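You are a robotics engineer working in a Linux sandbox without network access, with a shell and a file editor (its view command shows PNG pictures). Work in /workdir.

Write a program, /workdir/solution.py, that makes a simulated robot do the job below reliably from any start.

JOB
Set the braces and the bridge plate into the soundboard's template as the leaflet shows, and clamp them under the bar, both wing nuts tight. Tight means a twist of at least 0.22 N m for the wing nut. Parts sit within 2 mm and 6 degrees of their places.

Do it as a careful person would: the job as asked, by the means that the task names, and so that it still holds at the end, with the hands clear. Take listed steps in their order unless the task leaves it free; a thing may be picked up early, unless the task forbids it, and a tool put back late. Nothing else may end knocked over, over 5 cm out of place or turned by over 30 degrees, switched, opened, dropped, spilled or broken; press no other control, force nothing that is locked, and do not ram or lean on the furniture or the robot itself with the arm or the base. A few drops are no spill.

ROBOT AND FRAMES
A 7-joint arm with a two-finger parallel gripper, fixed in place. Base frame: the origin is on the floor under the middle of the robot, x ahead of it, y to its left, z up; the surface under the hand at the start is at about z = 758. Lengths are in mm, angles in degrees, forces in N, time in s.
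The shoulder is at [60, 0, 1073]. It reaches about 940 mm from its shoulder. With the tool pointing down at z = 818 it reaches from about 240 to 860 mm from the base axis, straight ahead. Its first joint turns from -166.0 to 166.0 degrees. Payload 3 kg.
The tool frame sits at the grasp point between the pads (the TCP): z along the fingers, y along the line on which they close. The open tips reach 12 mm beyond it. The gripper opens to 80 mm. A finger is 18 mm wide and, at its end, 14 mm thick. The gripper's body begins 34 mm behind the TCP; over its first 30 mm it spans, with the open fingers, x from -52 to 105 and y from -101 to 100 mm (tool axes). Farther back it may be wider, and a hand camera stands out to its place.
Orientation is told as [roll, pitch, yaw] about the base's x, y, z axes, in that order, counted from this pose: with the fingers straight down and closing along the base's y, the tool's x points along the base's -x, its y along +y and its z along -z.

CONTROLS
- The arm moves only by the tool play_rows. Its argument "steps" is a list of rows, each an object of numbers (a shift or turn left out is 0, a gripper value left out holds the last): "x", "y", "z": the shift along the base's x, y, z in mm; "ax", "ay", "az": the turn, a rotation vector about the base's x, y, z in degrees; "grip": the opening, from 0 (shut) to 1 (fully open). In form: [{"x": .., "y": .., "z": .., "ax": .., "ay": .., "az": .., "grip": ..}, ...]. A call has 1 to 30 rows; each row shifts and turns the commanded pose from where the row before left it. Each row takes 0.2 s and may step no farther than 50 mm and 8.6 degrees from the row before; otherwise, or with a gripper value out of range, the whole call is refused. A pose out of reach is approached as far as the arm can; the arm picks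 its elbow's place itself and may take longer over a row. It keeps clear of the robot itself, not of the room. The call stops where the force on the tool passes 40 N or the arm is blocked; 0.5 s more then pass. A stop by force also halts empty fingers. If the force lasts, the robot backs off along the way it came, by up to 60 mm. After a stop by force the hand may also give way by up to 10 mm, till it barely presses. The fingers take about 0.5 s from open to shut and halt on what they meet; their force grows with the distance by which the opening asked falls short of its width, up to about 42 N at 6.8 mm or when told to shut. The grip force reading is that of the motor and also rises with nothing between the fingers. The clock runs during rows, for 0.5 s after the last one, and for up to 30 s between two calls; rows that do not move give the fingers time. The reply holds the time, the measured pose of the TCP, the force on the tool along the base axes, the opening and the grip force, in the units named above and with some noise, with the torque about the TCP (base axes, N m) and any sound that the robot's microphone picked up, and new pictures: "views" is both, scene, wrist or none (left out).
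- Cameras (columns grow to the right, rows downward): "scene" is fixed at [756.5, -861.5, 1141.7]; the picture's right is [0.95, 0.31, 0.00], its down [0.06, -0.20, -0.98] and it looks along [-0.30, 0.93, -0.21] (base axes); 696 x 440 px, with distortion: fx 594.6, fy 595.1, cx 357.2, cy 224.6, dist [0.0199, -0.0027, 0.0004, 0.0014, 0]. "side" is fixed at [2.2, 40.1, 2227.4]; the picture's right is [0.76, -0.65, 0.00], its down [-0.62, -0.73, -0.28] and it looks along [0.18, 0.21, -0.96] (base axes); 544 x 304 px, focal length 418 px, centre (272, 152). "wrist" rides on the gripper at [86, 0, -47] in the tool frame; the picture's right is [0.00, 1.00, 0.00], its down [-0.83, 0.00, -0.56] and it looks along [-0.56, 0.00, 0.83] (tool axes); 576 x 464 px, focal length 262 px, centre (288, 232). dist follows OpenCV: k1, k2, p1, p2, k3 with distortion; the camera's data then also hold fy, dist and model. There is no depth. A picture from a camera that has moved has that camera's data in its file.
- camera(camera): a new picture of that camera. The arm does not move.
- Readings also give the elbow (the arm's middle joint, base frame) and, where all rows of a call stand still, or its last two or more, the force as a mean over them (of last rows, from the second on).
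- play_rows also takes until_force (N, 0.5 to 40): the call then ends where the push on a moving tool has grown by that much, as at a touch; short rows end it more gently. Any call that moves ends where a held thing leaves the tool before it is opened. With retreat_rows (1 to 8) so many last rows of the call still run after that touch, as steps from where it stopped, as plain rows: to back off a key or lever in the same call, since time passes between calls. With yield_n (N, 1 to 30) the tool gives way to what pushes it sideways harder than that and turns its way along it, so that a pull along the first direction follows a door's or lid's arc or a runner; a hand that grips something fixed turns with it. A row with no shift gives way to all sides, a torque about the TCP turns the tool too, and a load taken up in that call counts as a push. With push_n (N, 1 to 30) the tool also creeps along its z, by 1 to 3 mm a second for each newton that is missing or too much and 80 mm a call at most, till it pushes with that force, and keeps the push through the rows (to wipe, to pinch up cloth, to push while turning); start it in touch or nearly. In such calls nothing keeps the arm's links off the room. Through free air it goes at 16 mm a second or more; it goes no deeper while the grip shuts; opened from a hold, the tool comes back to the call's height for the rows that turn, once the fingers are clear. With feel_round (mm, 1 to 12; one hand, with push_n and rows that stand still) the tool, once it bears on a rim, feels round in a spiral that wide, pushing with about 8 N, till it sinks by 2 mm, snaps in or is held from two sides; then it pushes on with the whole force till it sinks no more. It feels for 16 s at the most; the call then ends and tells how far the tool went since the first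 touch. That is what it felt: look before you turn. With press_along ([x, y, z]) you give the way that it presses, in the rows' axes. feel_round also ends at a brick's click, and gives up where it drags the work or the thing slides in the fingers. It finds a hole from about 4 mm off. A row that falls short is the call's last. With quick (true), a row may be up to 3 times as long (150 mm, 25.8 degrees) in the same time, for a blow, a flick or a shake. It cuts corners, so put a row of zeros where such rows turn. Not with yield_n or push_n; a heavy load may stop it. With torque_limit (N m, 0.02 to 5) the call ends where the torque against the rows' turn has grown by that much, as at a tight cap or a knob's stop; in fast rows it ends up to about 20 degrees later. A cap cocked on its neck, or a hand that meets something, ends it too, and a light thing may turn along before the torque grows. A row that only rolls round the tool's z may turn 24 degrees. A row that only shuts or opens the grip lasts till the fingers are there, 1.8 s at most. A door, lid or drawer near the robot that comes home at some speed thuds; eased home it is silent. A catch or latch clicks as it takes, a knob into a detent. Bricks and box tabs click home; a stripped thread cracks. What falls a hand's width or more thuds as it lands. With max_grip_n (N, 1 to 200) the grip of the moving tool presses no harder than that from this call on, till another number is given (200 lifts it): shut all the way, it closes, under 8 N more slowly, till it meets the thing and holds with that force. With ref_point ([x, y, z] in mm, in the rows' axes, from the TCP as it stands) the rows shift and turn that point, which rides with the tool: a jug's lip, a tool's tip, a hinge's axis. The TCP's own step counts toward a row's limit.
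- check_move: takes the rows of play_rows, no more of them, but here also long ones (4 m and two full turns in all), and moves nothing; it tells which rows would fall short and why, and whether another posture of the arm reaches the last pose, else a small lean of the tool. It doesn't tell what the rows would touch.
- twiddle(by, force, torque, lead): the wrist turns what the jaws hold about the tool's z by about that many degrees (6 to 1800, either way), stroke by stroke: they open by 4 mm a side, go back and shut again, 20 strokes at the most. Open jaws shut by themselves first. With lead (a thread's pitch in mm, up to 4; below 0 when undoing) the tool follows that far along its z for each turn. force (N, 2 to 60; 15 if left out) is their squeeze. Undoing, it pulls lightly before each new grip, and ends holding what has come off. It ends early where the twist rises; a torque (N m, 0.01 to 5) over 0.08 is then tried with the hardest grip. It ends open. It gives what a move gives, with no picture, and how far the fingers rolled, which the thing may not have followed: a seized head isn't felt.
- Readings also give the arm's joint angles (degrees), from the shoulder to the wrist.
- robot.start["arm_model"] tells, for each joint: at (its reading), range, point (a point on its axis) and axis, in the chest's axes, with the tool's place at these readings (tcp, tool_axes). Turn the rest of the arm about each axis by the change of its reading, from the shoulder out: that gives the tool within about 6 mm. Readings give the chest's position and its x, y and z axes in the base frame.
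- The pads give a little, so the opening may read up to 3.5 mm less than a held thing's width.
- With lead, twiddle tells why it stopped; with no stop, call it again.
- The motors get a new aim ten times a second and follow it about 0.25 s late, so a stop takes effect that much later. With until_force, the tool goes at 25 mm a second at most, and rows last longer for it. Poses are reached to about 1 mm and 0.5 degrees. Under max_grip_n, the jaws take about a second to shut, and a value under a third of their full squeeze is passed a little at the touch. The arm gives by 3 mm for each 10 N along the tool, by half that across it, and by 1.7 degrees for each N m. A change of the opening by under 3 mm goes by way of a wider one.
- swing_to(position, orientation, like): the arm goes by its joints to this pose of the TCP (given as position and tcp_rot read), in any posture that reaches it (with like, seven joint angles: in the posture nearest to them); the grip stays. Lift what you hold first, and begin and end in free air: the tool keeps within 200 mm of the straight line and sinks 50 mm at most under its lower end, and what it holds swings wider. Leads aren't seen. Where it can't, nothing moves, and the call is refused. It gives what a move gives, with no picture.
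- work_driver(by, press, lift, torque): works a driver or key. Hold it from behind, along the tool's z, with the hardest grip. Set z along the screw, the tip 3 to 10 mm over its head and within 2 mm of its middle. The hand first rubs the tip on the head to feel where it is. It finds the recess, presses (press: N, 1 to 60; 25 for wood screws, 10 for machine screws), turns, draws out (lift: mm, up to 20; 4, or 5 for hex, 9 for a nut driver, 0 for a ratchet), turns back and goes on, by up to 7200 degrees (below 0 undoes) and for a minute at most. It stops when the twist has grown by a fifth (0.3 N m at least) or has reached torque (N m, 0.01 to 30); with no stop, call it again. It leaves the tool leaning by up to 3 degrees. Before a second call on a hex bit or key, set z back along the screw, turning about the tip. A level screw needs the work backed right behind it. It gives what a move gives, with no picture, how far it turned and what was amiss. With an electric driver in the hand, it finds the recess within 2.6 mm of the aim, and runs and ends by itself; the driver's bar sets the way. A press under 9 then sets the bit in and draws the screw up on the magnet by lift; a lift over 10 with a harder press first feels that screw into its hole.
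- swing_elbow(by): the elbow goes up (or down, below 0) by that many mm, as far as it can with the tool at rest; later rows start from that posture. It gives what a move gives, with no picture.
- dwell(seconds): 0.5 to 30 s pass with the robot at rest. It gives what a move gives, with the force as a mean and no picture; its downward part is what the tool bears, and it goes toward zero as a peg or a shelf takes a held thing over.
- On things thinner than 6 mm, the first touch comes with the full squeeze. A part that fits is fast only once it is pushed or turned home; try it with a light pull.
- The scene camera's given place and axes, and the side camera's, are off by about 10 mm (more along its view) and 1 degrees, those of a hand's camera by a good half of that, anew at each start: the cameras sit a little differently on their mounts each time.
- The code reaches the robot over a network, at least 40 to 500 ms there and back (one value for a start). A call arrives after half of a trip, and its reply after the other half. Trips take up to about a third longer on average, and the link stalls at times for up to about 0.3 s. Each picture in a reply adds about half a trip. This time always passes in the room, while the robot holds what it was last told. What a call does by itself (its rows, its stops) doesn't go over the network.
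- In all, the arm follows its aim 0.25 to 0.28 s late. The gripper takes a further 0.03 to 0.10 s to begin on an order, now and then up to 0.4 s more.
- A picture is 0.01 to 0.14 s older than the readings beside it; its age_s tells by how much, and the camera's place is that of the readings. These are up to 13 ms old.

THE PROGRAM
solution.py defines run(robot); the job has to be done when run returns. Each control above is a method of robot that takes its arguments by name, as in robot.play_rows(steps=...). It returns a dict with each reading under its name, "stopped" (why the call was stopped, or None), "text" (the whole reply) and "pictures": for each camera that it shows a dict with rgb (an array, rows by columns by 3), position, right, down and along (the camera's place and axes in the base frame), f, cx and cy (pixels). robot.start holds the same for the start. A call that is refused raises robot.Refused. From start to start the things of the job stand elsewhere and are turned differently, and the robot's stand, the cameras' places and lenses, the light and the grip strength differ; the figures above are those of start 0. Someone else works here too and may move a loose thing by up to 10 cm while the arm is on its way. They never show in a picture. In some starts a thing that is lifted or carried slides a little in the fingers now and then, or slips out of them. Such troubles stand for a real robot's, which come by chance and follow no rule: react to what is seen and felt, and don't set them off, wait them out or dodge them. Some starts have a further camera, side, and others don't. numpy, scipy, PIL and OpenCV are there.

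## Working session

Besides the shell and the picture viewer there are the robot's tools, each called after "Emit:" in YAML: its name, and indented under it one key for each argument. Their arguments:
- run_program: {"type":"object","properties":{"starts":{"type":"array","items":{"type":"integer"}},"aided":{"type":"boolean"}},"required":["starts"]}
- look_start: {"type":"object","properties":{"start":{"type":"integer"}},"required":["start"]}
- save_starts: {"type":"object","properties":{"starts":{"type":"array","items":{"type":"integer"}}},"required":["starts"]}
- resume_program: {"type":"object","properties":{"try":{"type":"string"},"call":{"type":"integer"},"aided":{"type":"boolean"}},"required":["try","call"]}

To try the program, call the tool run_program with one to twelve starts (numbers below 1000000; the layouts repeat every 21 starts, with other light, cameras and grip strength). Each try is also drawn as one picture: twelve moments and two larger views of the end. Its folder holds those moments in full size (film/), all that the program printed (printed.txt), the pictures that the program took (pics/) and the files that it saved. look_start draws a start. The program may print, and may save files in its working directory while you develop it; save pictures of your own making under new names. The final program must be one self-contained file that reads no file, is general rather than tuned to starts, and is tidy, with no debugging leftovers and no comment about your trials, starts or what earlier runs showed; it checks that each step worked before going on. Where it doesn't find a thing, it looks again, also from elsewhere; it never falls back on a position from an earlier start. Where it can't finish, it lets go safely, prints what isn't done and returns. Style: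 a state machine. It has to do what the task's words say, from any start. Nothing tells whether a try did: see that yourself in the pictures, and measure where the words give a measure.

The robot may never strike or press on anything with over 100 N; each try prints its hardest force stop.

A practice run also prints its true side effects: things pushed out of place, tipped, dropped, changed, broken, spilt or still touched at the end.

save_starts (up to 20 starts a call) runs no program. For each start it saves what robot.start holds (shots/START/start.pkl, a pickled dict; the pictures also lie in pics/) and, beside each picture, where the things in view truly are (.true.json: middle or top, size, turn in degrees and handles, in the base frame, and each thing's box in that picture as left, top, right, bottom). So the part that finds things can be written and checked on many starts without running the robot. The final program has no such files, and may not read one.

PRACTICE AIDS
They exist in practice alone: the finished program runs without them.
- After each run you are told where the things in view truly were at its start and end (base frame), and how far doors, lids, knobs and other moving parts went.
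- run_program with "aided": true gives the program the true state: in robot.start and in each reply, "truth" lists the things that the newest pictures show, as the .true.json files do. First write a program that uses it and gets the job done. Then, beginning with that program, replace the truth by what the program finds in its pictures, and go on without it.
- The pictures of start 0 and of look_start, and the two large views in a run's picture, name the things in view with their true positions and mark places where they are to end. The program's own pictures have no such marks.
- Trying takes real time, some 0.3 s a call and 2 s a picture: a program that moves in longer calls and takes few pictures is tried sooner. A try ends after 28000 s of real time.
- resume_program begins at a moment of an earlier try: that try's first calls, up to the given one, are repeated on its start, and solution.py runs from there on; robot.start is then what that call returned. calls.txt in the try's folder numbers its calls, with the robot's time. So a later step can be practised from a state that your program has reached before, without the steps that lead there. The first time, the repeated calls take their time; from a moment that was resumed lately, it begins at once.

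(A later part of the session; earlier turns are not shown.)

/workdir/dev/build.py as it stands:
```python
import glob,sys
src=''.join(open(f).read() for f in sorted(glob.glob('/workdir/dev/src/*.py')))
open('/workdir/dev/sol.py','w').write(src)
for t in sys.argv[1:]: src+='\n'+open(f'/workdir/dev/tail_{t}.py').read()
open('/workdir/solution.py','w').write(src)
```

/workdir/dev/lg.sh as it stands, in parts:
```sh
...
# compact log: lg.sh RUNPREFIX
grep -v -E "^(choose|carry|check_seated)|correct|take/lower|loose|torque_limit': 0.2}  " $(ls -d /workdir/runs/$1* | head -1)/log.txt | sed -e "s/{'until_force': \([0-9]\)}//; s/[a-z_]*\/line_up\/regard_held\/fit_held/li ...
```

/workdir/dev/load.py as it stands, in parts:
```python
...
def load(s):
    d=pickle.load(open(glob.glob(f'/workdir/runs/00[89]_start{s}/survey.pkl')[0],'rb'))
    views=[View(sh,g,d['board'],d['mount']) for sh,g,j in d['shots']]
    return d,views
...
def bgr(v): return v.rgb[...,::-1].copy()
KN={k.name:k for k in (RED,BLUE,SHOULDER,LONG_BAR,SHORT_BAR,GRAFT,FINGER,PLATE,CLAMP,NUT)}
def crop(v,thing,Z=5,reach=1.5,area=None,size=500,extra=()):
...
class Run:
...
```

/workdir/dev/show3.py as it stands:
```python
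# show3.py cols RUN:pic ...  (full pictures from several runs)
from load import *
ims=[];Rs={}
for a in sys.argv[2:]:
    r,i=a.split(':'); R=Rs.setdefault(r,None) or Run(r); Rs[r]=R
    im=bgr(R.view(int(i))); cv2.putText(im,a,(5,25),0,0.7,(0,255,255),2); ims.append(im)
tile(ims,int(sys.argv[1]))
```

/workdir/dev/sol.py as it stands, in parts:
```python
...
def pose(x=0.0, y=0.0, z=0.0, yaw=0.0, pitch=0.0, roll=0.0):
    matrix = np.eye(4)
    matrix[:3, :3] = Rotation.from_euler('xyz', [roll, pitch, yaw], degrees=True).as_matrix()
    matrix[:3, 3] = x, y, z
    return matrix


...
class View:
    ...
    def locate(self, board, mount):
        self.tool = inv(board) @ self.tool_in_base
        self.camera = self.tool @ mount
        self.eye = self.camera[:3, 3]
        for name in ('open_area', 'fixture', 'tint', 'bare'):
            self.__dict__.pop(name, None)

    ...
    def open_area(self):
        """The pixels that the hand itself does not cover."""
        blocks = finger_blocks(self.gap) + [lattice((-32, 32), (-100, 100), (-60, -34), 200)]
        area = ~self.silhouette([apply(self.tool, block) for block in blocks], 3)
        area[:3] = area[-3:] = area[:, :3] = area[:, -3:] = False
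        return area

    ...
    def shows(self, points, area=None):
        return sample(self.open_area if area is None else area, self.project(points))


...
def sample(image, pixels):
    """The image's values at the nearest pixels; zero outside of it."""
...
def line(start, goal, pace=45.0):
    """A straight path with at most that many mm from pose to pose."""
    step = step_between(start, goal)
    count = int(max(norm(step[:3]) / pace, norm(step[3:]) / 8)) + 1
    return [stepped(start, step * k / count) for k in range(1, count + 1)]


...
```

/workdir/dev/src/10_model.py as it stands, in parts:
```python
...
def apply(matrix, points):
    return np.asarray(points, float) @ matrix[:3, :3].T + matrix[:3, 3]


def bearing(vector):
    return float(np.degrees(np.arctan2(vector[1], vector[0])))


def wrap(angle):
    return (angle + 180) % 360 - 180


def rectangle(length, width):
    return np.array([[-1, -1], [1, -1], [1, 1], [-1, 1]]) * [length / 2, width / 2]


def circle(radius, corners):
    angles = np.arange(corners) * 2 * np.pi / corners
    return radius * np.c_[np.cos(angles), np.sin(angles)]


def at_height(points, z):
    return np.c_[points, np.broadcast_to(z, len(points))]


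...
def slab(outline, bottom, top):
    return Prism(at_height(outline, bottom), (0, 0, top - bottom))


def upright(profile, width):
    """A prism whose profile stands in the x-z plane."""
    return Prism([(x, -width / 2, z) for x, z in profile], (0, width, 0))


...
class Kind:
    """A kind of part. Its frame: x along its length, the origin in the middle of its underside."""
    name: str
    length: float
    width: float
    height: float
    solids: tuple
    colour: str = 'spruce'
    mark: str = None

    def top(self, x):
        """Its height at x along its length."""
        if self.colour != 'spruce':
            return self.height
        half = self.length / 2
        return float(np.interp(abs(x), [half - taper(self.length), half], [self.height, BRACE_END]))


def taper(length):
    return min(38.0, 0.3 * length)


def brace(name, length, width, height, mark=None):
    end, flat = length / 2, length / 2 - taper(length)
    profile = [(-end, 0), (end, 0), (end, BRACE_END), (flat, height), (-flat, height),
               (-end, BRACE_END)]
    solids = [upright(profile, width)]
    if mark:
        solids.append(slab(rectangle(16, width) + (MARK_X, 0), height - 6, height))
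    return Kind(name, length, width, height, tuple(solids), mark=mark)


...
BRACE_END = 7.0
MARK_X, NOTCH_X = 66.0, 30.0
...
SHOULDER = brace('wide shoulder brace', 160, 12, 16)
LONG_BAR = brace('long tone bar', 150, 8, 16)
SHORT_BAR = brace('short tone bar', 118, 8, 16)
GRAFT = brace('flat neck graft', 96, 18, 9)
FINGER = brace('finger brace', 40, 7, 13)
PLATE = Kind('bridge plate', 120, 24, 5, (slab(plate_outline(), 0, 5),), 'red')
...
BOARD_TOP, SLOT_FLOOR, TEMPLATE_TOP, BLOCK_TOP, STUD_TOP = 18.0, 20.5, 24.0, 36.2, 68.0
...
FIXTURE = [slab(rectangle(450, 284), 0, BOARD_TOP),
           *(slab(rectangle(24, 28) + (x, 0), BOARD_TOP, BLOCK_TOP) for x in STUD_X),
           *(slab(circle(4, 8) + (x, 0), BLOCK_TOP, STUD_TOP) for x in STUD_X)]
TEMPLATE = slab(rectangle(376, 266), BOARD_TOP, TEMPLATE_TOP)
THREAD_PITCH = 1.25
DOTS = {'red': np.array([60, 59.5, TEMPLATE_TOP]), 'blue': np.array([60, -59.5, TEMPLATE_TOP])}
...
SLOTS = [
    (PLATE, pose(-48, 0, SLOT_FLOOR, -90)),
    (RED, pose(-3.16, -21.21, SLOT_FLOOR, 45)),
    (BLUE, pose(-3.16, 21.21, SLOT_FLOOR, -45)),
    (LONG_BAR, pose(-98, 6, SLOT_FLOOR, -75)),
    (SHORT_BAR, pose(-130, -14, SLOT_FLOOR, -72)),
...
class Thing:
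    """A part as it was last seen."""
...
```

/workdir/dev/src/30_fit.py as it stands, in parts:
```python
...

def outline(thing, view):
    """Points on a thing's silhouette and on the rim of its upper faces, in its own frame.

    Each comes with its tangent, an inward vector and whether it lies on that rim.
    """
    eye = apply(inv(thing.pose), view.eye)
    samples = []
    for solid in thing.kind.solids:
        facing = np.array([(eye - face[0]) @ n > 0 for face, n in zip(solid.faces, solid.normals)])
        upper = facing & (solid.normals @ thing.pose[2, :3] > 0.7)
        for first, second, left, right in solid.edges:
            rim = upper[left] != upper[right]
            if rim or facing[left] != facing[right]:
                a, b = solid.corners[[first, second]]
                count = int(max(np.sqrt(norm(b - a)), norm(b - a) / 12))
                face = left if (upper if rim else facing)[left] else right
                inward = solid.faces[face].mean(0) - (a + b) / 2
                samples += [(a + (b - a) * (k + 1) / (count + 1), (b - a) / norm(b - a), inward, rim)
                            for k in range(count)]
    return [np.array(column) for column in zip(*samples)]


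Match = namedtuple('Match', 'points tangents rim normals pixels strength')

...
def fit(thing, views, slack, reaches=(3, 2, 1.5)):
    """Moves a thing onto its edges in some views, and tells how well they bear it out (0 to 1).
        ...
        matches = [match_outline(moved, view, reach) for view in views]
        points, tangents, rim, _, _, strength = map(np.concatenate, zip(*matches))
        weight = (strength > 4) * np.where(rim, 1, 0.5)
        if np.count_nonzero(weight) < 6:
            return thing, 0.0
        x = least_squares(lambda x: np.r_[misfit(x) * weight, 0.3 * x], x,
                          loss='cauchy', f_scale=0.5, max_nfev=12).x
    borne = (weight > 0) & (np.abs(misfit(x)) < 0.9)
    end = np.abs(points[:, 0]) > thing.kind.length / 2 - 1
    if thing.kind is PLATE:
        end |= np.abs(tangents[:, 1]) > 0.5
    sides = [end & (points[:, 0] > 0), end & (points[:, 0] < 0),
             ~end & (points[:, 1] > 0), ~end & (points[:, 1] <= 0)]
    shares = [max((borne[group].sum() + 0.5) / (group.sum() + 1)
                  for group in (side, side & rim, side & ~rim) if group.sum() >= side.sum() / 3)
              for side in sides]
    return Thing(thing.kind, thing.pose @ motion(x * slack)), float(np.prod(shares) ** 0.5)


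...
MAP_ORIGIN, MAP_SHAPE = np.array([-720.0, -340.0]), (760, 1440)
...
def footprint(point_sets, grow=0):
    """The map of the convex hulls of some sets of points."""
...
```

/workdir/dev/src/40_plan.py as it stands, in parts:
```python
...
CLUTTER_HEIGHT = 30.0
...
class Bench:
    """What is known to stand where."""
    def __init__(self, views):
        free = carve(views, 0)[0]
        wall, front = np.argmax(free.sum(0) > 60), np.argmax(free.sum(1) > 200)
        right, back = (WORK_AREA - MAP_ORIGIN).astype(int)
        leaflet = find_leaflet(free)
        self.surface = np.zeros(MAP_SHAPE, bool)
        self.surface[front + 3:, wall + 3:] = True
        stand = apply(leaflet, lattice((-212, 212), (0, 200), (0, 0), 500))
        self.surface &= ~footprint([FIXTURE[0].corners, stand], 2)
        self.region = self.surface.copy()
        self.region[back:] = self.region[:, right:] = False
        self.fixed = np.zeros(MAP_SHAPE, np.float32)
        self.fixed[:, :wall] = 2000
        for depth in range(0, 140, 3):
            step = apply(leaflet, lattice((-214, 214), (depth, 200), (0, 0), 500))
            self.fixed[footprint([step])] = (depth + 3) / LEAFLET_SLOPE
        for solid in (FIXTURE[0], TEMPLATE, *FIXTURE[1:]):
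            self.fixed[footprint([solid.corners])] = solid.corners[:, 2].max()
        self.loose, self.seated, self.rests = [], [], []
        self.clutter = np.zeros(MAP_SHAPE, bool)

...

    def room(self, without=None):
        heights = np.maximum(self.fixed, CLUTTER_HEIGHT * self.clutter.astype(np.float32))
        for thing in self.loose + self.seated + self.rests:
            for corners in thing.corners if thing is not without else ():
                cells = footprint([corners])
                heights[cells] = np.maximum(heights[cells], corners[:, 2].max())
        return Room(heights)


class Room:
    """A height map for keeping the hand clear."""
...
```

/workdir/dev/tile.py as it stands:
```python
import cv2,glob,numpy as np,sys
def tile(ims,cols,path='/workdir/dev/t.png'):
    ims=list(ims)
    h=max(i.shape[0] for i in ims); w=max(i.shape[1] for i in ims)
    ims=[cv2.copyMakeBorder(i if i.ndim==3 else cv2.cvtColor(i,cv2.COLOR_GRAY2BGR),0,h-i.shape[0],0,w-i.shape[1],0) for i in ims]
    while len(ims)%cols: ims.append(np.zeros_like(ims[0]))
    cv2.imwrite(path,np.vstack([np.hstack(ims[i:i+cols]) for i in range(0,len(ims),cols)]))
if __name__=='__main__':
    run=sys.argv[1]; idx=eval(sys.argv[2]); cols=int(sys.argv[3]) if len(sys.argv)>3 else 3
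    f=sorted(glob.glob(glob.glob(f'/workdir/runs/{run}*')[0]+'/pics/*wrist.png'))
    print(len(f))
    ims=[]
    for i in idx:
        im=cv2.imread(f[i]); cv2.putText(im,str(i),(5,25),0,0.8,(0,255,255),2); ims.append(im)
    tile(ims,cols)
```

View /workdir/dev/t.png

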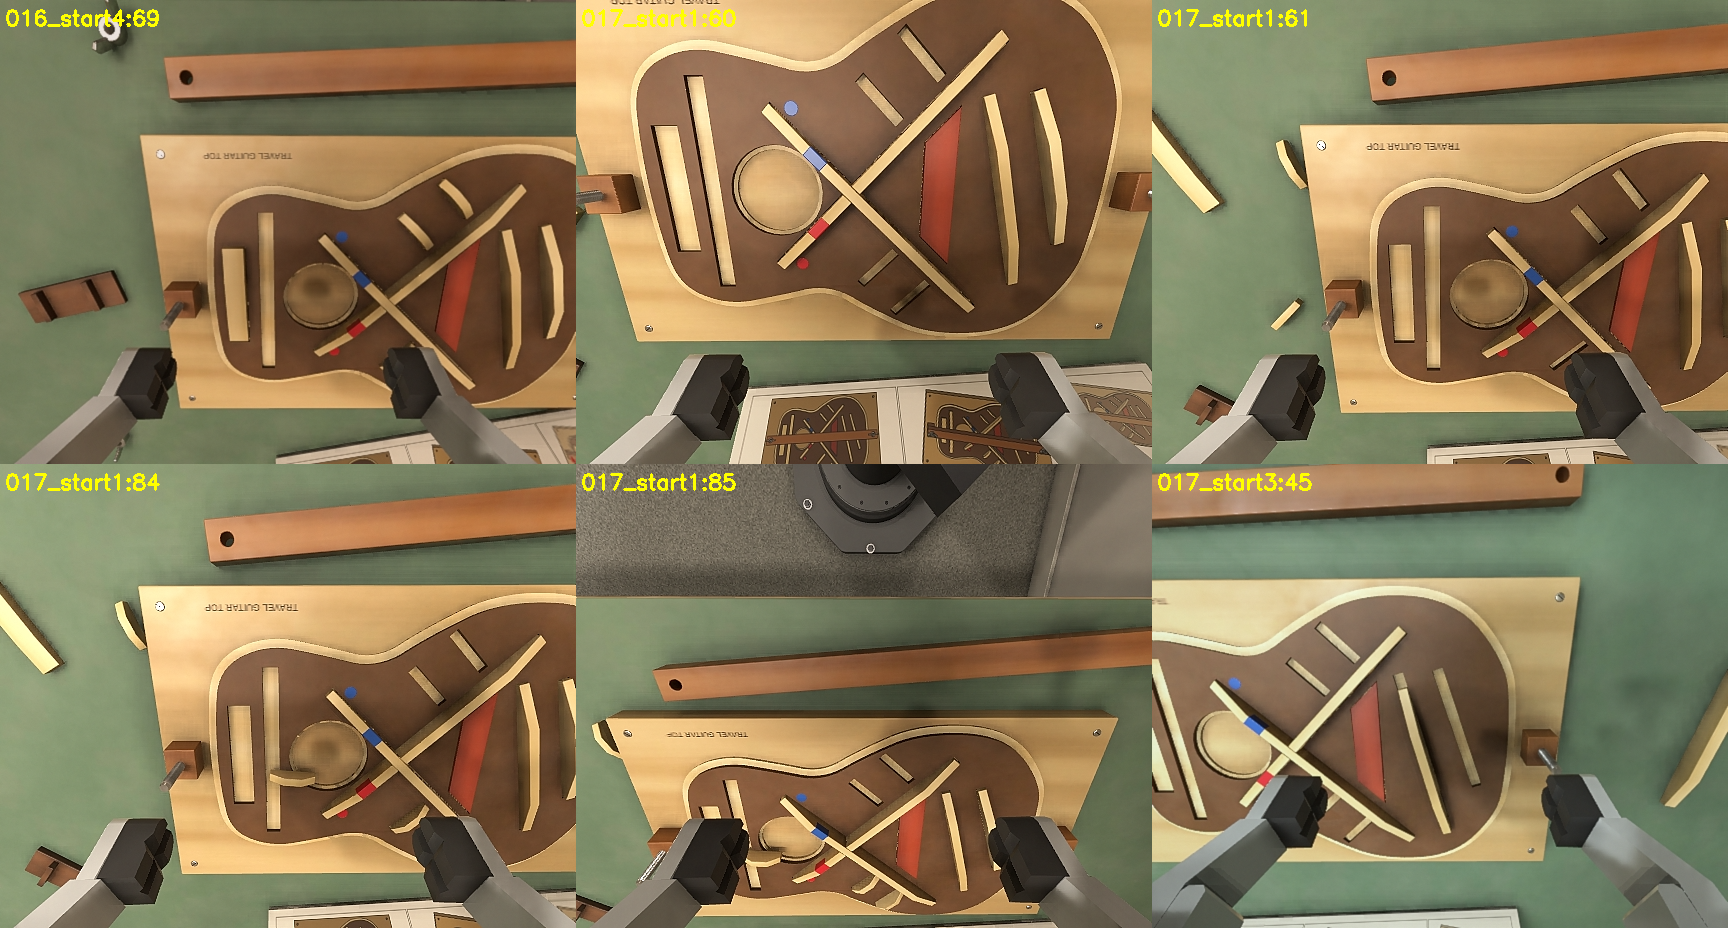

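```bash
cd /workdir
cat > dev/e.py <<'E'
from load import *
d,vs=load(12); vs=vs[-12:-7]
S=3
def ortho(v,z):
    H=v.lens@(inv(v.camera)@pose(-235,150,z)@np.diag([1/S,-1/S,1,1]))[:3,[0,1,3]]
    im=cv2.warpPerspective(bgr(v),H,(470*S,300*S),flags=cv2.WARP_INVERSE_MAP|cv2.INTER_LINEAR).astype(float)
    m=cv2.warpPerspective(v.open_area.astype(np.uint8),H,(470*S,300*S),flags=cv2.WARP_INVERSE_MAP|cv2.INTER_NEAREST)
    im[m==0]=np.nan; return im
ims=[]
for s in (12,5,8):
    d,vs=load(s); ims+=[ortho(v,24) for v in vs[-12:-7]]
im=np.nan_to_num(np.nanmedian(ims,axis=0)).astype(np.uint8)
g=cv2.GaussianBlur(im[...,1],(0,0),1)
print([ (x,[round(150-r/S,1) for r in (np.nonzero(g[20:-20,int((x+235)*S)]<120)[0][[0,-1]]+20)]) for x in (-184,-180,-172,-160,-145,-125,-105,-85,-60,-40,-20,0,20,40,60,80,100,120,140,155,165,170,174) if (g[20:-20,int((x+235)*S)]<120).any()])
for x in range(-200,201,50): cv2.line(im,((x+235)*S,0),((x+235)*S,900),(255,255,0),1); cv2.putText(im,str(x),((x+235)*S,15),0,0.5,(255,0,0),1)
for y in range(-100,101,50): cv2.line(im,(0,(150-y)*S),(1410,(150-y)*S),(255,255,0),1); cv2.putText(im,str(y),(0,(150-y)*S),0,0.5,(255,0,0),1)
cv2.imwrite('dev/t.png',im)
E
python3 dev/e.py 2>&1 | grep -v Warn | sed 's/np.float64//g'
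```

```text
  im=np.nan_to_num(np.nanmedian(ims,axis=0)).astype(np.uint8)
[(-184, [(10.3), (-143.0)]), (-180, [(4.3), (-143.0)]), (-172, [(143.3), (-143.0)]), (-160, [(143.3), (-143.0)]), (-145, [(143.3), (-143.0)]), (-125, [(139.3), (-143.0)]), (-105, [(141.7), (-143.0)]), (-85, [(128.3), (-143.0)]), (-60, [(127.7), (-143.0)]), (-40, [(123.3), (-143.0)]), (-20, [(142.7), (-143.0)]), (0, [(103.7), (-143.0)]), (20, [(90.7), (-143.0)]), (40, [(83.0), (-143.0)]), (60, [(83.3), (-143.0)]), (80, [(88.3), (-143.0)]), (100, [(92.3), (-143.0)]), (120, [(95.3), (-143.0)]), (140, [(91.7), (-143.0)]), (155, [(84.0), (-143.0)]), (165, [(72.0), (-143.0)]), (170, [(55.0), (-142.7)])]
```

View /workdir/dev/t.png

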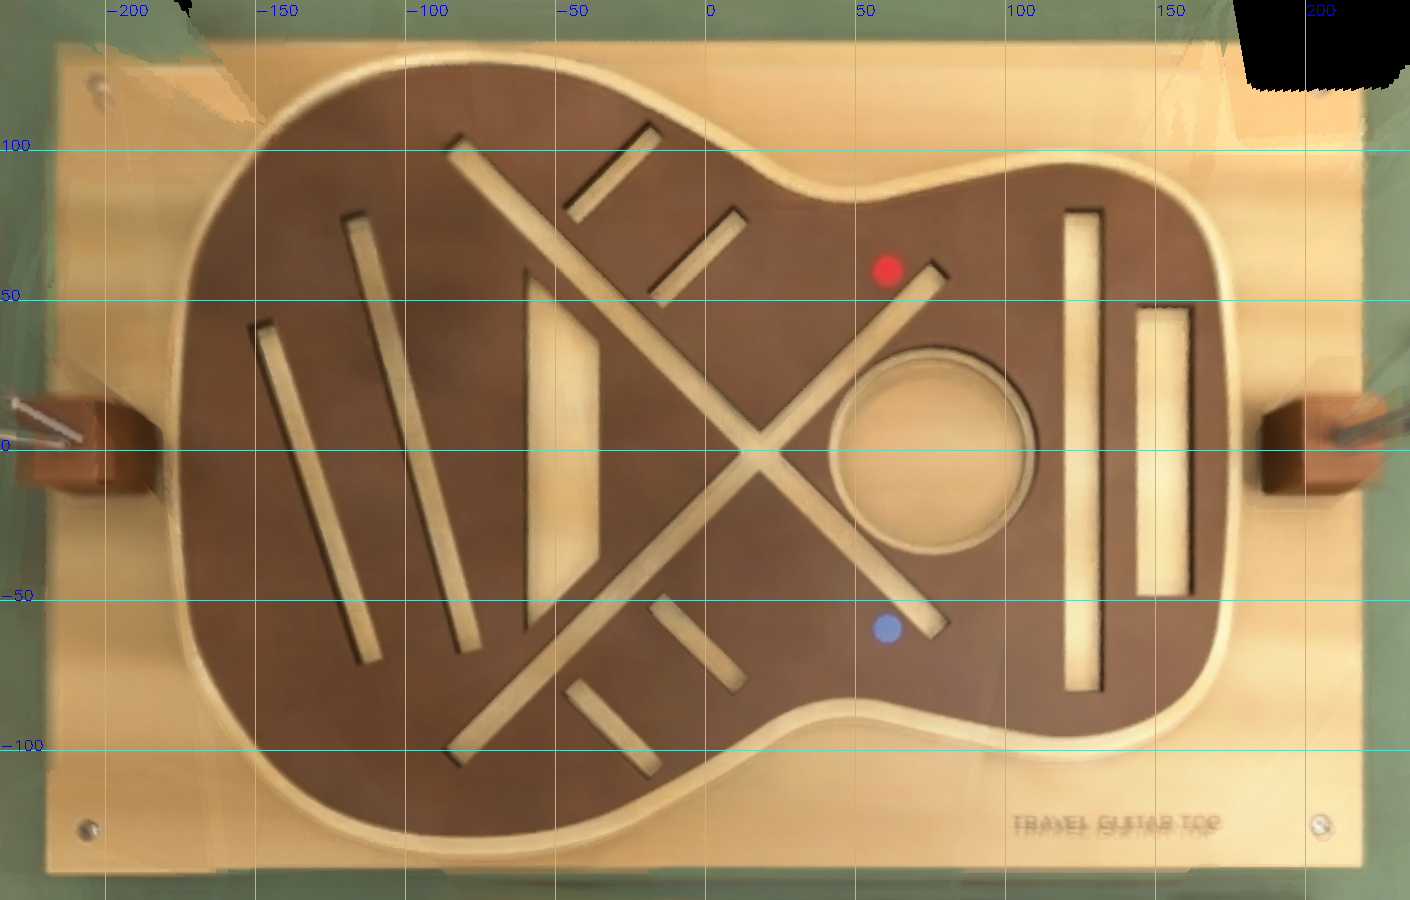

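```bash
cd /workdir; cp -r dev/src dev/src_ctx3; python3 - <<'E'
import re
def sub(f,a,b,n=1):
    s=open(f).read(); assert s.count(a)>=1,(f,a); open(f,'w').write(s.replace(a,b) if n==0 else s.replace(a,b,n))
m='dev/src/10_model.py'
sub(m,"TEMPLATE = slab(rectangle(376, 266), BOARD_TOP, TEMPLATE_TOP)\n",
"""HALF_TEMPLATE = np.array([(-175, 30), (-171, 60), (-150, 99), (-120, 122), (-90, 129), (-50, 127), (-25, 117),
                          (25, 87), (48, 82), (120, 96), (148, 89), (166, 71), (174, 35)])
TEMPLATE = np.r_[HALF_TEMPLATE, HALF_TEMPLATE[::-1] * (1, -1)]
SOUND_HOLE = circle(34, 24) + (76, 0)
""")
sub(m,"""    mark: str = None

    def top""","""    mark: str = None
    toppled_from: 'Kind' = None

    def top""")
sub(m,"        if self.colour != 'spruce':\n            return self.height","        if self.colour != 'spruce' or self.toppled_from:\n            return self.height")
sub(m,"""def brace(name, length, width, height, mark=None):
    end, flat = length / 2, length / 2 - taper(length)
    profile = [(-end, 0), (end, 0), (end, BRACE_END), (flat, height), (-flat, height),
               (-end, BRACE_END)]
    solids = [upright(profile, width)]
    if mark:
        solids.append(slab(rectangle(16, width) + (MARK_X, 0), height - 6, height))
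    return Kind(name, length, width, height, tuple(solids), mark=mark)
""","""def brace_profile(length, height):
    end, flat = length / 2, length / 2 - taper(length)
    return np.array([(-end, 0), (end, 0), (end, BRACE_END), (flat, height), (-flat, height),
                     (-end, BRACE_END)])


def brace(name, length, width, height, mark=None):
    solids = [upright(brace_profile(length, height), width)]
    if mark:
        solids.append(slab(rectangle(16, width) + (MARK_X, 0), height - 6, height))
    return Kind(name, length, width, height, tuple(solids), mark=mark)


@cache
def postures(kind):
    \"\"\"A kind, and for a tall brace also that brace on its side, with its foot toward -y.\"\"\"
    if kind.colour != 'spruce' or kind.width > kind.height:
        return [kind]
    solid = slab(brace_profile(kind.length, kind.height) - (0, kind.height / 2), 0, kind.width)
    return [kind, Kind(kind.name, kind.length, kind.height, kind.width, (solid,), toppled_from=kind)]
""")
f='dev/src/30_fit.py'
sub(f,'''def outline(thing, view):
    """Points on a thing's silhouette and on the rim of its upper faces, in its own frame.
''','''def outline(thing, eye):
    """Points on a thing's silhouette and on the rim of its upper faces, in its own frame.
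''')
sub(f,"    eye = apply(inv(thing.pose), view.eye)\n","    eye = apply(inv(thing.pose), eye)\n")
sub(f,"outline(thing, view)\n    turn","outline(thing, view.eye)\n    turn")
sub(f,"""    end = np.abs(points[:, 0]) > thing.kind.length / 2 - 1
    if thing.kind is PLATE:
        end |= np.abs(tangents[:, 1]) > 0.5
    sides = [end & (points[:, 0] > 0), end & (points[:, 0] < 0),
             ~end & (points[:, 1] > 0), ~end & (points[:, 1] <= 0)]
    shares =""","""    shares =""")
sub(f,"              for side in sides]","              for side in four_sides(thing.kind, points, tangents)]")
sub(f,"Match = namedtuple(",'''def four_sides(kind, points, tangents):
    """Masks that sort the points of an outline into the two ends and the two flanks."""
    end = np.abs(points[:, 0]) > kind.length / 2 - 1
    if kind is PLATE:
        end |= np.abs(tangents[:, 1]) > 0.5
    return [end & (points[:, 0] > 0), end & (points[:, 0] < 0),
            ~end & (points[:, 1] > 0), ~end & (points[:, 1] <= 0)]


Match = namedtuple('Match', ''')
sub(f,"'Match', 'Match', ","'Match', ") if "'Match', 'Match', " in open(f).read() else None
p='dev/src/40_plan.py'
sub(p,"""        for solid in (FIXTURE[0], TEMPLATE, *FIXTURE[1:]):
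            self.fixed[footprint([solid.corners])] = solid.corners[:, 2].max()
""","""        for solid in FIXTURE:
            self.fixed[footprint([solid.corners])] = solid.corners[:, 2].max()
        for polygon, height in ((TEMPLATE, TEMPLATE_TOP), (SOUND_HOLE, BOARD_TOP)):
            cv2.fillPoly(self.fixed, [np.round(polygon - MAP_ORIGIN).astype(np.int32)], height)
""")
sub(p,"""    def room(self, without=None):
        heights = np.maximum(self.fixed, CLUTTER_HEIGHT * self.clutter.astype(np.float32))
        for thing in self.loose + self.seated + self.rests:
            for corners in thing.corners if thing is not without else ():
                cells = footprint([corners])
                heights[cells] = np.maximum(heights[cells], corners[:, 2].max())
        return Room(heights)
""",'''    def terrain(self, without=None):
        """The heights of all that is known."""
        heights = self.fixed.copy()
        for thing in self.loose + self.seated + self.rests:
            for solid, corners in zip(thing.kind.solids, thing.corners) if thing is not without else ():
                cells = footprint([corners])
                places = at_height(np.argwhere(cells)[:, ::-1] + MAP_ORIGIN, 0)
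                tops = [(apply(thing.pose, face[0]) - places) @ normal / normal[2] for face, normal
                        in zip(solid.faces, solid.normals @ thing.pose[:3, :3].T) if normal[2] > 0.5]
                heights[cells] = np.maximum(heights[cells], np.min(tops, axis=0))
        return heights

    def room(self, without=None):
        return Room(np.maximum(self.terrain(without), np.float32(CLUTTER_HEIGHT) * self.clutter))
''')
open('dev/src/35_trace.py','w').write('''# ---------------------------------------------------------------------------- a strayed part

EDGE_BINS = 12
ANYHOW = (2, 2, 2, 3, 2, 3)


def edge_distances(view):
    """For each direction of an edge, how many pixels it is to the nearest such edge."""
    smooth = cv2.GaussianBlur(view.lab * np.float32((1, 2, 2)), (0, 0), 0.8)
    across, down = (cv2.Sobel(smooth, cv2.CV_32F, *order) for order in ((1, 0), (0, 1)))
    channel = (across ** 2 + down ** 2).argmax(2)[..., None]
    across, down = (np.take_along_axis(slope, channel, 2)[..., 0] for slope in (across, down))
    edges = cv2.Canny(across.astype(np.int16), down.astype(np.int16), 10, 20, L2gradient=True) > 0
    direction = np.degrees(np.arctan2(across, -down))
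    return np.stack([
        cv2.distanceTransform(np.uint8(~edges | (np.abs(wrap(2 * (direction - angle))) > 36)), cv2.DIST_L2, 5)
        for angle in np.arange(EDGE_BINS) * 180 / EDGE_BINS], -1)


def settle(kind, places, terrain):
    """The poses in which a part would rest on the terrain at some places (x, y, yaw)."""
    along = np.linspace(3 - kind.length / 2, kind.length / 2 - 3, max(kind.length // 6, 9))
    axes = np.c_[np.cos(np.radians(places[:, 2])), np.sin(np.radians(places[:, 2]))]
    ground = sample(terrain, places[:, None, :2] + along[:, None] * axes[:, None] - MAP_ORIGIN)
    slopes = np.linspace(-1, 1, 21) * np.abs(np.linspace(-1, 1, 21)) * min(0.6, 40 / kind.length)
    heights = np.array([(ground - slope * along).max(1) + abs(slope) for slope in slopes])
    pitch = -np.degrees(np.arctan(slopes[heights.argmin(0)]))
    poses = np.tile(np.eye(4), (len(places), 1, 1))
    poses[:, :3, :3] = Rotation.from_euler('yz', np.c_[pitch, places[:, 2]], degrees=True).as_matrix()
    poses[:, :3, 3] = np.c_[places[:, :2], heights.min(0)]
    return poses


def edge_merit(kind, poses, views, distances, blur):
    """How near the rim of a part's top comes to edges in the views, for many poses."""
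    points, tangents, _, _ = outline(Thing(kind, np.eye(4)), (0, 0, 1e4))
    sides = four_sides(kind, points, tangents)
    rims = [np.einsum('nij,kj->nki', poses[:, :3, :3], rim) + poses[:, None, :3, 3]
            for rim in (points, points + tangents)]
    near, seen = 0, 0
    for view, distance in zip(views, distances):
        pixels, ahead = map(view.project, rims)
        angles = np.arctan2(*np.moveaxis(ahead - pixels, -1, 0)[::-1])
        bins = np.round(angles / np.pi * EDGE_BINS).astype(int) % EDGE_BINS
        gaps = np.take_along_axis(sample(distance, pixels), bins[..., None], -1)[..., 0]
        shown = sample(view.open_area, pixels)
        near, seen = near + shown / (1 + (gaps / blur) ** 2), seen + shown
    shares = [(near[:, side].sum(1) + 0.1) / (seen[:, side].sum(1) + 1) for side in sides]
    return np.sqrt(shares[0] * shares[1]) * shares[2] * shares[3]


def trace(kind, trail, views, terrain):
    """Searches round a trail of poses for a part at rest. Returns it and its support."""
    chance = np.random.default_rng(0)
    terrain = cv2.dilate(terrain, np.ones((7, 7)))
    distances = [edge_distances(view) for view in views]
    step = np.array([1, 1, 115 / kind.length])
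    found = []
    for posture in postures(kind):
        places = np.array([(*place[:2, 3], bearing(place[:3, 0]) + flip) for place in trail
                           for flip in ((0, 180) if posture.toppled_from else (0,))])
        for count, spreads, blur in ((30000, (2, 5, 10, 20), 3), (6000, (1, 2, 5), 2), (3000, (0.5, 1), 1.5)):
            places = chance.choice(places, count) + (
                chance.normal(size=(count, 3)) * chance.choice(spreads, (count, 1)) * step)
            poses = settle(posture, places, terrain)
            order = np.argsort(-edge_merit(posture, poses, views, distances, blur))
            cells = np.round(places[order] / (6 * step))
            best = order[np.sort(np.unique(cells, axis=0, return_index=True)[1])][:count // 300]
            places, poses = places[best], poses[best]
        found += [fit(Thing(posture, place), views, ANYHOW) for place in poses]
    trace.all = found
    return max(found, key=lambda pair: pair[1])


''')
E
grep -n "namedtuple(" dev/src/30_fit.py; python3 dev/build.py log
cat > dev/f.py <<'E'
from load import *
import time
def mk(R,bi):
    B=Bench([R.view(i) for i in range(R.benches[0][4]-12,R.benches[0][4])])
    _,loose,seated,steps,n=R.benches[bi]
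    B.loose=[Thing(KN[k],p) for k,p in loose]; B.seated=[Thing(KN[k],p) for k,p in seated]
    return B,[R.view(i) for i in range(n-4,n)]
cases=[('016_start4',1,GRAFT,[pose(153,0,0,90)]),('017_start1',3,FINGER,[pose(110+d,20+d*.6,0,10) for d in range(-60,60,5)]),('017_start3',1,LONG_BAR,[pose(-98,6,0,-75)]),
 ('017_start1',2,FINGER,[pose(110+d,20+d*.6,0,10) for d in range(-60,60,5)]),('017_start1',2,GRAFT,[pose(153,0,0,90)]),('017_start1',2,FINGER,[SLOTS[7][1]]),('017_start3',1,SHORT_BAR,[SLOTS[4][1]]),('017_start1',2,SHOULDER,[SLOTS[10][1]])]
ims=[]
for name,bi,kind,trail in cases:
    R=Run(name); B,vs=mk(R,bi); t=time.time()
    th,s=trace(kind,trail,vs,B.terrain())
    print(name,kind.name,f'{time.time()-t:.1f}s',th.pose[:3,3].round(1),round(bearing(th.pose[:3,0])),'lying' if th.kind.toppled_from else '',round(s,2),sorted([(round(s,2),int(bool(x.kind.toppled_from))) for x,s in trace.all],reverse=True)[:12])
    v=min(vs,key=lambda v:norm((v.eye-th.pose[:3,3])[:2])-1000*v.shows(th.pose[None,:3,3])[0]); ims.append(crop(v,th,size=400))
tile(ims,4)
E
python3 dev/f.py
```

```text
34:Match = namedtuple('Match', 'points tangents rim normals pixels strength')
016_start4 flat neck graft 15.3s [153.3  -3.4  22.5] 90  0.94 [(0.94, 0), (0.94, 0), (0.94, 0), (0.94, 0), (0.94, 0), (0.94, 0), (0.94, 0), (0.94, 0), (0.94, 0), (0.94, 0)]
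017_start1 finger brace 19.6s [108.2  17.1  24.1] -5  0.93 [(0.93, 0), (0.93, 0), (0.93, 0), (0.92, 0), (0.92, 0), (0.92, 0), (0.85, 0), (0.52, 1), (0.48, 1), (0.47, 1), (0.45, 1), (0.42, 1)]
017_start3 long tone bar 40.9s [-101.2   18.4   22.3] -75  0.94 [(0.94, 0), (0.94, 0), (0.94, 0), (0.94, 0), (0.94, 0), (0.94, 0), (0.94, 0), (0.94, 0), (0.94, 0), (0.94, 0), (0.34, 1), (0.33, 1)]
017_start1 finger brace 10.8s [35.9  3.3 37.6] -135 lying 0.42 [(0.42, 1), (0.35, 0), (0.34, 0), (0.33, 0), (0.29, 1), (0.28, 1), (0.28, 1), (0.28, 1), (0.28, 0), (0.27, 1), (0.27, 0), (0.26, 1)]
017_start1 flat neck graft 9.6s [162.7  -0.7  22. ] 88  0.36 [(0.36, 0), (0.28, 0), (0.28, 0), (0.28, 0), (0.28, 0), (0.28, 0), (0.28, 0), (0.28, 0), (0.27, 0), (0.17, 0)]
017_start1 finger brace 6.9s [ -2.8 -64.   21.2] -45  0.49 [(0.49, 0), (0.48, 0), (0.47, 0), (0.34, 1), (0.33, 0), (0.3, 1), (0.28, 0), (0.27, 0), (0.24, 1), (0.23, 0), (0.22, 1), (0.22, 1)]
017_start3 short tone bar 15.4s [-105.7   33.6   22.8] -76  0.3 [(0.3, 0), (0.29, 0), (0.29, 0), (0.29, 0), (0.22, 0), (0.19, 1), (0.19, 1), (0.19, 1), (0.19, 1), (0.13, 0), (0.12, 1), (0.12, 1)]
017_start1 wide shoulder brace 26.6s [124.4 -16.2  21.3] -90 lying 0.17 [(0.17, 1), (0.17, 1), (0.15, 0), (0.14, 1), (0.13, 0), (0.12, 0), (0.11, 0), (0.11, 0), (0.11, 0), (0.11, 0), (0.11, 0), (0.11, 0)]
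```

View /workdir/dev/t.png

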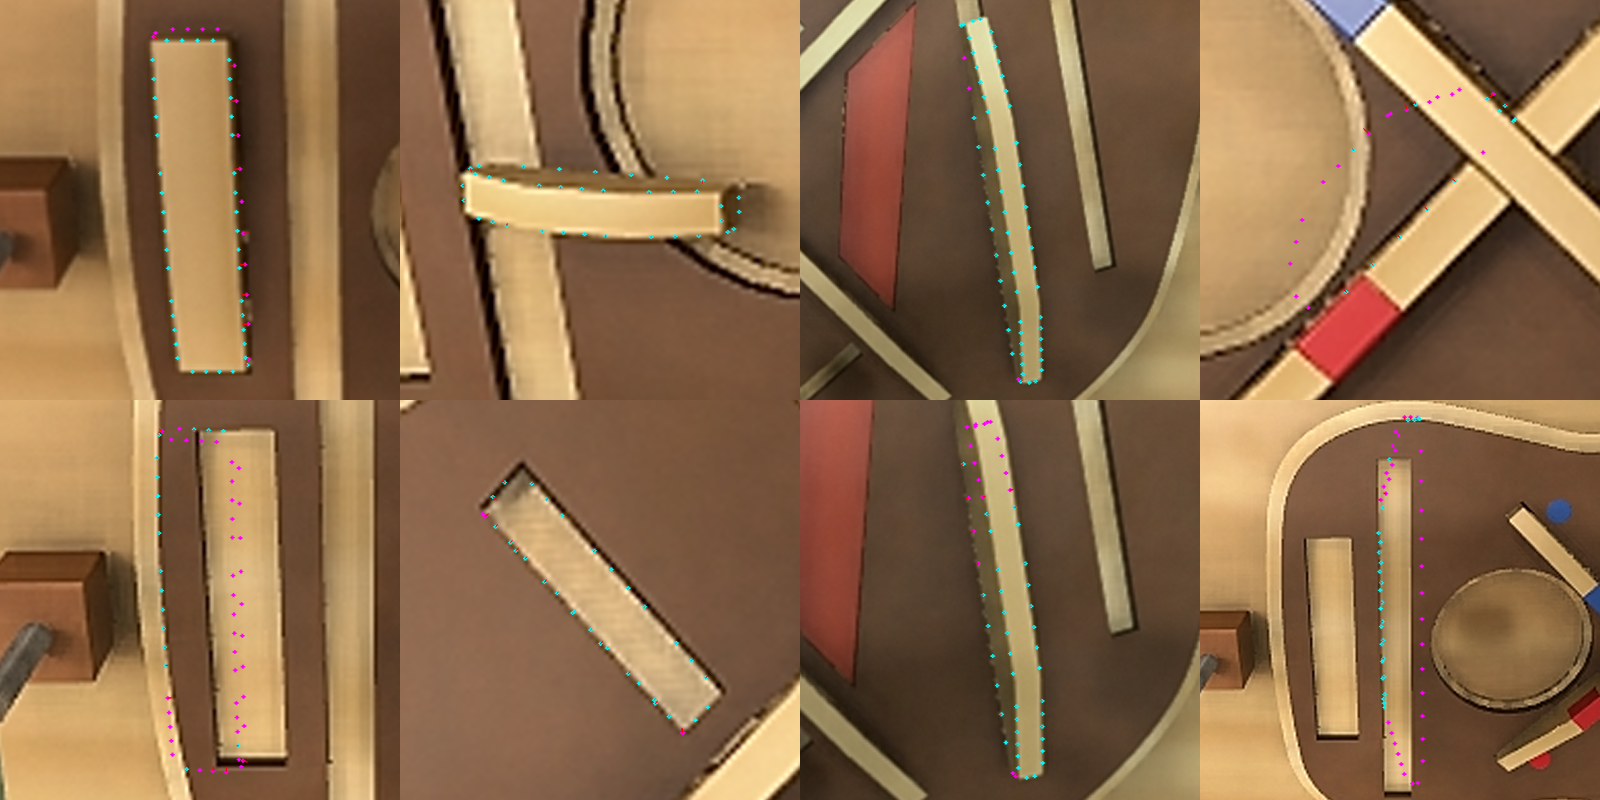

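```bash
cd /workdir; cat > dev/g.py <<'E'
from load import *
import re
rows=[]
for d in sorted(glob.glob('/workdir/runs/01[67]*')):
    sh=pickle.load(open(d+'/log.pkl','rb'))['shoulder']; part=None; pre=None
    for l in open(d+'/log.txt'):
        nums=lambda s:[np.array(x.split(),float) for x in re.findall(r'\[([-\d. e]+)\]',s)]
        if l.startswith('   part'): part=nums(l)[0]; pre=None
        if 'take/correct' in l and pre is None: pre=nums(l)[0]
        if 'take/lower' in l:
            e=nums(l)[0]; r=(part-sh)[:2]; R=norm(r); r/=R; t=np.array([-r[1],r[0]])
            p=pre if pre is not None else np.full(6,np.nan)
            rows.append((R,e[:2]@r,e[:2]@t,e[2],p[:2]@r,p[:2]@t,p[2])); pre=0*e
rows=np.array(rows); np.set_printoptions(precision=2,suppress=True,linewidth=200)
for lo,hi in ((0,500),(500,600),(600,700),(700,900)):
    m=(rows[:,0]>lo)&(rows[:,0]<=hi); print(lo,m.sum(),np.nanmean(rows[m,1:],0),np.nanstd(rows[m,1:],0))
print(rows[np.argsort(-np.abs(rows[:,1:4]).max(1))[:12]])
E
python3 dev/g.py; grep -h "take/" runs/017_start9/log.txt | grep play | cut -c1-130 | head -24
```

```text
0 17 [ 0.25  0.05 -0.34  0.13 -0.14 -0.13] [0.55 0.87 1.01 0.48 0.78 0.71]
500 16 [-0.04  0.23 -0.23 -0.01 -0.14  0.13] [0.66 0.79 0.8  0.37 0.73 0.46]
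600 27 [-0.29  0.11 -0.16 -0.21  0.1  -0.2 ] [1.06 0.86 0.87 0.58 0.5  0.67]
700 26 [ 0.05 -0.17 -0.17  0.17  0.04 -0.16] [0.76 0.87 1.13 0.74 0.6  0.99]
[[623.65  -4.35   0.29  -0.33  -1.75   0.03  -0.52]
 [704.34   1.09   0.65  -3.78   1.87   0.87  -3.62]
 [436.07   0.89  -0.25  -2.94   0.56  -0.01  -0.62]
 [763.15   0.29  -2.66  -0.38  -0.14  -1.24  -1.09]
 [782.51   0.7   -0.16   2.46   0.08   0.67   1.53]
 [607.66   1.13  -2.35  -1.21   0.12  -0.96  -0.11]
 [621.7   -0.78  -0.49   2.01   0.01  -0.3    0.56]
 [468.8    1.24   1.97  -0.52   0.58   0.05  -0.11]
 [670.79   0.17   1.88  -0.05  -0.36   0.46   0.13]
 [482.57   0.14  -1.87  -0.78  -0.02  -1.31  -0.54]
 [674.52   0.38   1.24   1.87  -0.36   0.64   0.53]
 [794.62  -0.38  -1.79   0.6   -0.27  -0.3    0.1 ]]
   play take/correct {'until_force': 5}  [-0.31  0.66 -0.41  0.03 -0.06  0.  ] F [0.5  0.21 0.3 ] T [-0.02, 0.0, -0.01] gap 36.1
   play take/lower {'until_force': 5}  [-0.38  1.44 -0.52  0.03 -0.06  0.  ] F [-0.07  0.35 -0.3 ] T [-0.03, 0.02, 0.04] gap 36.1
   play take/correct {'until_force': 5}  [-0.24 -0.12 -0.31  0.03 -0.06  0.  ] F [ 0.14 -0.    0.1 ] T [-0.02, -0.04, 0.02] gap 36
   play take/correct {'until_force': 5}  [-0.58  0.2   0.68 -0.1   0.3   0.52] F [ 0.29  0.71 -0.2 ] T [-0.02, 0.0, -0.05] gap 19.
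   play take/lower {'until_force': 5}  [ 0.55 -0.51  0.76 -0.09  0.2   0.42] F [-0.43 -0.28  0.7 ] T [-0.01, -0.01, 0.06] gap 19.7
   play take/correct {'until_force': 5}  [-0.65  0.13  0.38 -0.09  0.2  -0.08] F [-0.64 -0.07 -1.2 ] T [0.0, 0.02, -0.02] gap 19.7
   play take/correct {'until_force': 5}  [-0.77  0.09  0.42 -0.1   0.14 -0.06] F [ 0.28 -0.   -0.5 ] T [0.02, 0.0, 0.0] gap 20.1
   play take/lower {'until_force': 5}  [-0.21  0.09 -0.66 -0.1   0.14 -0.06] F [-1.06 -0.49 -0.6 ] T [-0.01, -0.01, 0.0] gap 20.1
   play take/correct {'until_force': 5}  [-0.35 -0.2   0.62  0.32 -0.15 -0.06] F [ 0.14 -0.71 -0.3 ] T [-0.03, -0.01, -0.01] gap 2
   play take/correct {'until_force': 5}  [ 0.52  0.94 -0.71  0.   -0.   -0.14] F [-0.92  0.22 -1.1 ] T [-0.02, 0.0, 0.01] gap 20.0
   play take/lower {'until_force': 5}  [ 0.94  1.22 -1.62  0.   -0.   -0.14] F [ 0.28 -0.85 -0.4 ] T [0.01, 0.0, 0.03] gap 20.0
   play take/correct {'until_force': 5}  [ 0.51  0.09  0.39  0.   -0.    0.36] F [ 0.14 -0.28  0.6 ] T [0.03, -0.01, 0.05] gap 20.
   play take/correct {'until_force': 5}  [-0.19 -0.1   0.64 -0.12 -0.03  0.29] F [-0.64  0.21  0.6 ] T [0.0, -0.04, 0.04] gap 20.1
   play take/lower {'until_force': 5}  [-0.47 -0.8  -0.72 -0.01 -0.11 -0.11] F [-0.35  0.21 -0.6 ] T [0.01, -0.02, 0.03] gap 20.1
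   play take/correct {'until_force': 5}  [-0.4   0.54  0.74 -0.01 -0.11 -0.11] F [-0.21  0.64  0.1 ] T [0.0, 0.0, 0.02] gap 20.1
   play take/correct {'until_force': 5}  [-0.05 -0.21  0.09  0.26  0.04 -0.08] F [-0.29 -0.71 -0.4 ] T [0.0, 0.01, 0.04] gap 19.5
   play take/lower {'until_force': 5}  [-0.82  0.43  0.28  0.16  0.03 -0.08] F [ 0.14  0.85 -0.6 ] T [0.02, -0.03, 0.01] gap 19.5
   play take/correct {'until_force': 5}  [ 0.16 -0.56 -0.81  0.26  0.04 -0.08] F [ 0.28 -0.   -0.1 ] T [-0.02, -0.03, 0.0] gap 19.
   play take/correct {'until_force': 5}  [ 0.32  0.49 -0.11 -0.33  0.07 -0.19] F [-0.28  0.28 -0.2 ] T [0.04, -0.02, -0.03] gap 15
   play take/lower {'until_force': 5}  [-0.8   2.19 -0.52 -0.33  0.07 -0.19] F [ 0.28  0.14 -0.2 ] T [0.0, 0.02, 0.0] gap 15.2
   play take/correct {'until_force': 5}  [-0.11 -1.07 -0.01  0.37  0.1  -0.19] F [-1.06 -0.35 -0.1 ] T [0.03, -0.01, 0.03] gap 15.
   play take/correct {'until_force': 5}  [-0.72 -0.4   0.4   0.13 -0.18 -0.04] F [0.36 1.06 0.3 ] T [0.0, 0.04, -0.02] gap 12.6
   play take/lower {'until_force': 5}  [ 0.27 -1.25 -0.59  0.04 -0.14 -0.04] F [0.29 0.85 0.4 ] T [0.02, 0.02, 0.0] gap 12.6
   play take/correct {'until_force': 5}  [-0.23 -0.47  0.1  -0.28  0.17  0.  ] F [-0.21 -0.21  0.4 ] T [0.0, 0.0, 0.0] gap 12.6
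```

```bash
cd /workdir; grep -h "fit check_seated" runs/01[67]*/log.txt | sed 's/ *fit check_seated //' | awk '{print $1,$2,$(NF-3)}' | sort | awk '{k=$1" "$2; a[k]=a[k]" "$3} END{for(k in a) print k":"a[k]}'; grep -h "fit check_seated" runs/01[67]*/log.txt | sed 's/.*\[\(.*\)\] [0-9.]* pics.*/\1/' | python3 -c "
import sys,numpy as np
a=np.array([l.split() for l in sys.stdin],float); print(a.mean(0).round(2),a.std(0).round(2),np.abs(a).max(0))"; grep -h "fit take/hover" runs/01[67]*/log.txt | sed 's/ *fit take.hover //' | awk '{print $1,$2,$(NF-2)}' | sort | awk '{k=$1" "$2; a[k]=a[k]" "$3} END{for(k in a) print k":"a[k]}'; grep -h "fit take/regard" runs/01[67]*/log.txt | sed 's/ *fit take.regard_held.fit_held //' | awk 'NR%2{print $1,$2,$(NF-2)}' | sort | awk '{k=$1" "$2; a[k]=a[k]" "$3} END{for(k in a) print k":"a[k]}'
```

```text
finger brace: 0.49 0.49 0.58 0.65 0.72 0.77 0.86 0.86 0.88 0.88 0.88 0.88 0.88 0.88 0.88 0.88 0.88 0.88 0.88 0.88 0.88 0.88 0.88 0.88
wide shoulde: 0.73 0.92 0.92 0.92
red-marked c: 0.83 0.83 0.83 0.83 0.85 0.85 0.85 0.88
blue-marked [: 0.78 0.78 0.85 0.86
long tone: 0.28 0.73 0.89 0.89 0.89 0.89 0.89
blue-marked [-0.41: 0.89
clamp bar: 0.59 0.63 0.65 0.66
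bridge plate: 0.88 0.93 0.93 0.93 0.93 0.93 0.93 0.93
blue-marked [-0.56: 0.89
flat neck: 0.68 0.93 0.93 0.93
short tone: 0.89 0.89 0.89 0.89 0.89 0.89
blue-marked [-0.49: 0.85
[ 0.08 -0.04 -0.3  -0.28 -0.21  0.06] [0.97 0.4  0.38 2.11 1.11 0.27] [ 6.82  0.88  1.83 17.23  7.07  0.83]
finger brace: 0.74 0.74 0.74 0.74 0.74 0.74 0.8 0.83 0.83 0.84 0.84 0.85 0.85 0.85 0.85 0.85 0.85 0.85 0.85 0.85 0.85 0.85 0.87 0.88 0.88 0.88 0.88
blue-marked [0.3: 0.64
wide shoulde: 0.65 0.65 0.8 0.86 0.86
red-marked c: 0.52 0.56 0.57 0.59 0.61 0.62 0.64 0.84
blue-marked [-0.13: 0.57
blue-marked [: 0.59 0.63 0.64
long tone: 0.63 0.7 0.7 0.8 0.81 0.87 0.87
blue-marked [-0.2: 0.63
wing nut: 0.25 0.34 0.43 0.47 0.49 0.49 0.55 0.69 0.71
blue-marked [-0.06: 0.59 0.6
clamp bar: 0.2 0.49 0.49 0.53 0.61
bridge plate: 0.82 0.87 0.87 0.87 0.87 0.87 0.87 0.88
flat neck: 0.87 0.87 0.87 0.9 0.9
short tone: 0.69 0.69 0.69 0.81 0.85 0.86
finger brace: 0.3 0.39 0.5 0.5 0.53 0.54 0.54 0.55 0.57 0.57 0.58 0.58 0.58 0.61 0.64 0.64 0.64 0.66 0.66 0.66 0.78 0.8
wide shoulde: 0.58 0.75 0.79 0.85
red-marked c: 0.4 0.42 0.47 0.48 0.53 0.61 0.65
blue-marked [: 0.38 0.48 0.52 0.55 0.59
long tone: 0.55 0.62 0.63 0.79 0.84 0.85
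blue-marked [-0.23: 0.4
wing nut: 0.26 0.26 0.38 0.54 0.57 0.57 0.66
blue-marked [-0.51: 0.6
clamp bar: 0.47 0.47 0.48 0.48
bridge plate: 0.83 0.83 0.85 0.85 0.85 0.85 0.86
flat neck: 0.72 0.74 0.85 0.87
short tone: 0.65 0.73 0.78 0.83 0.84
```

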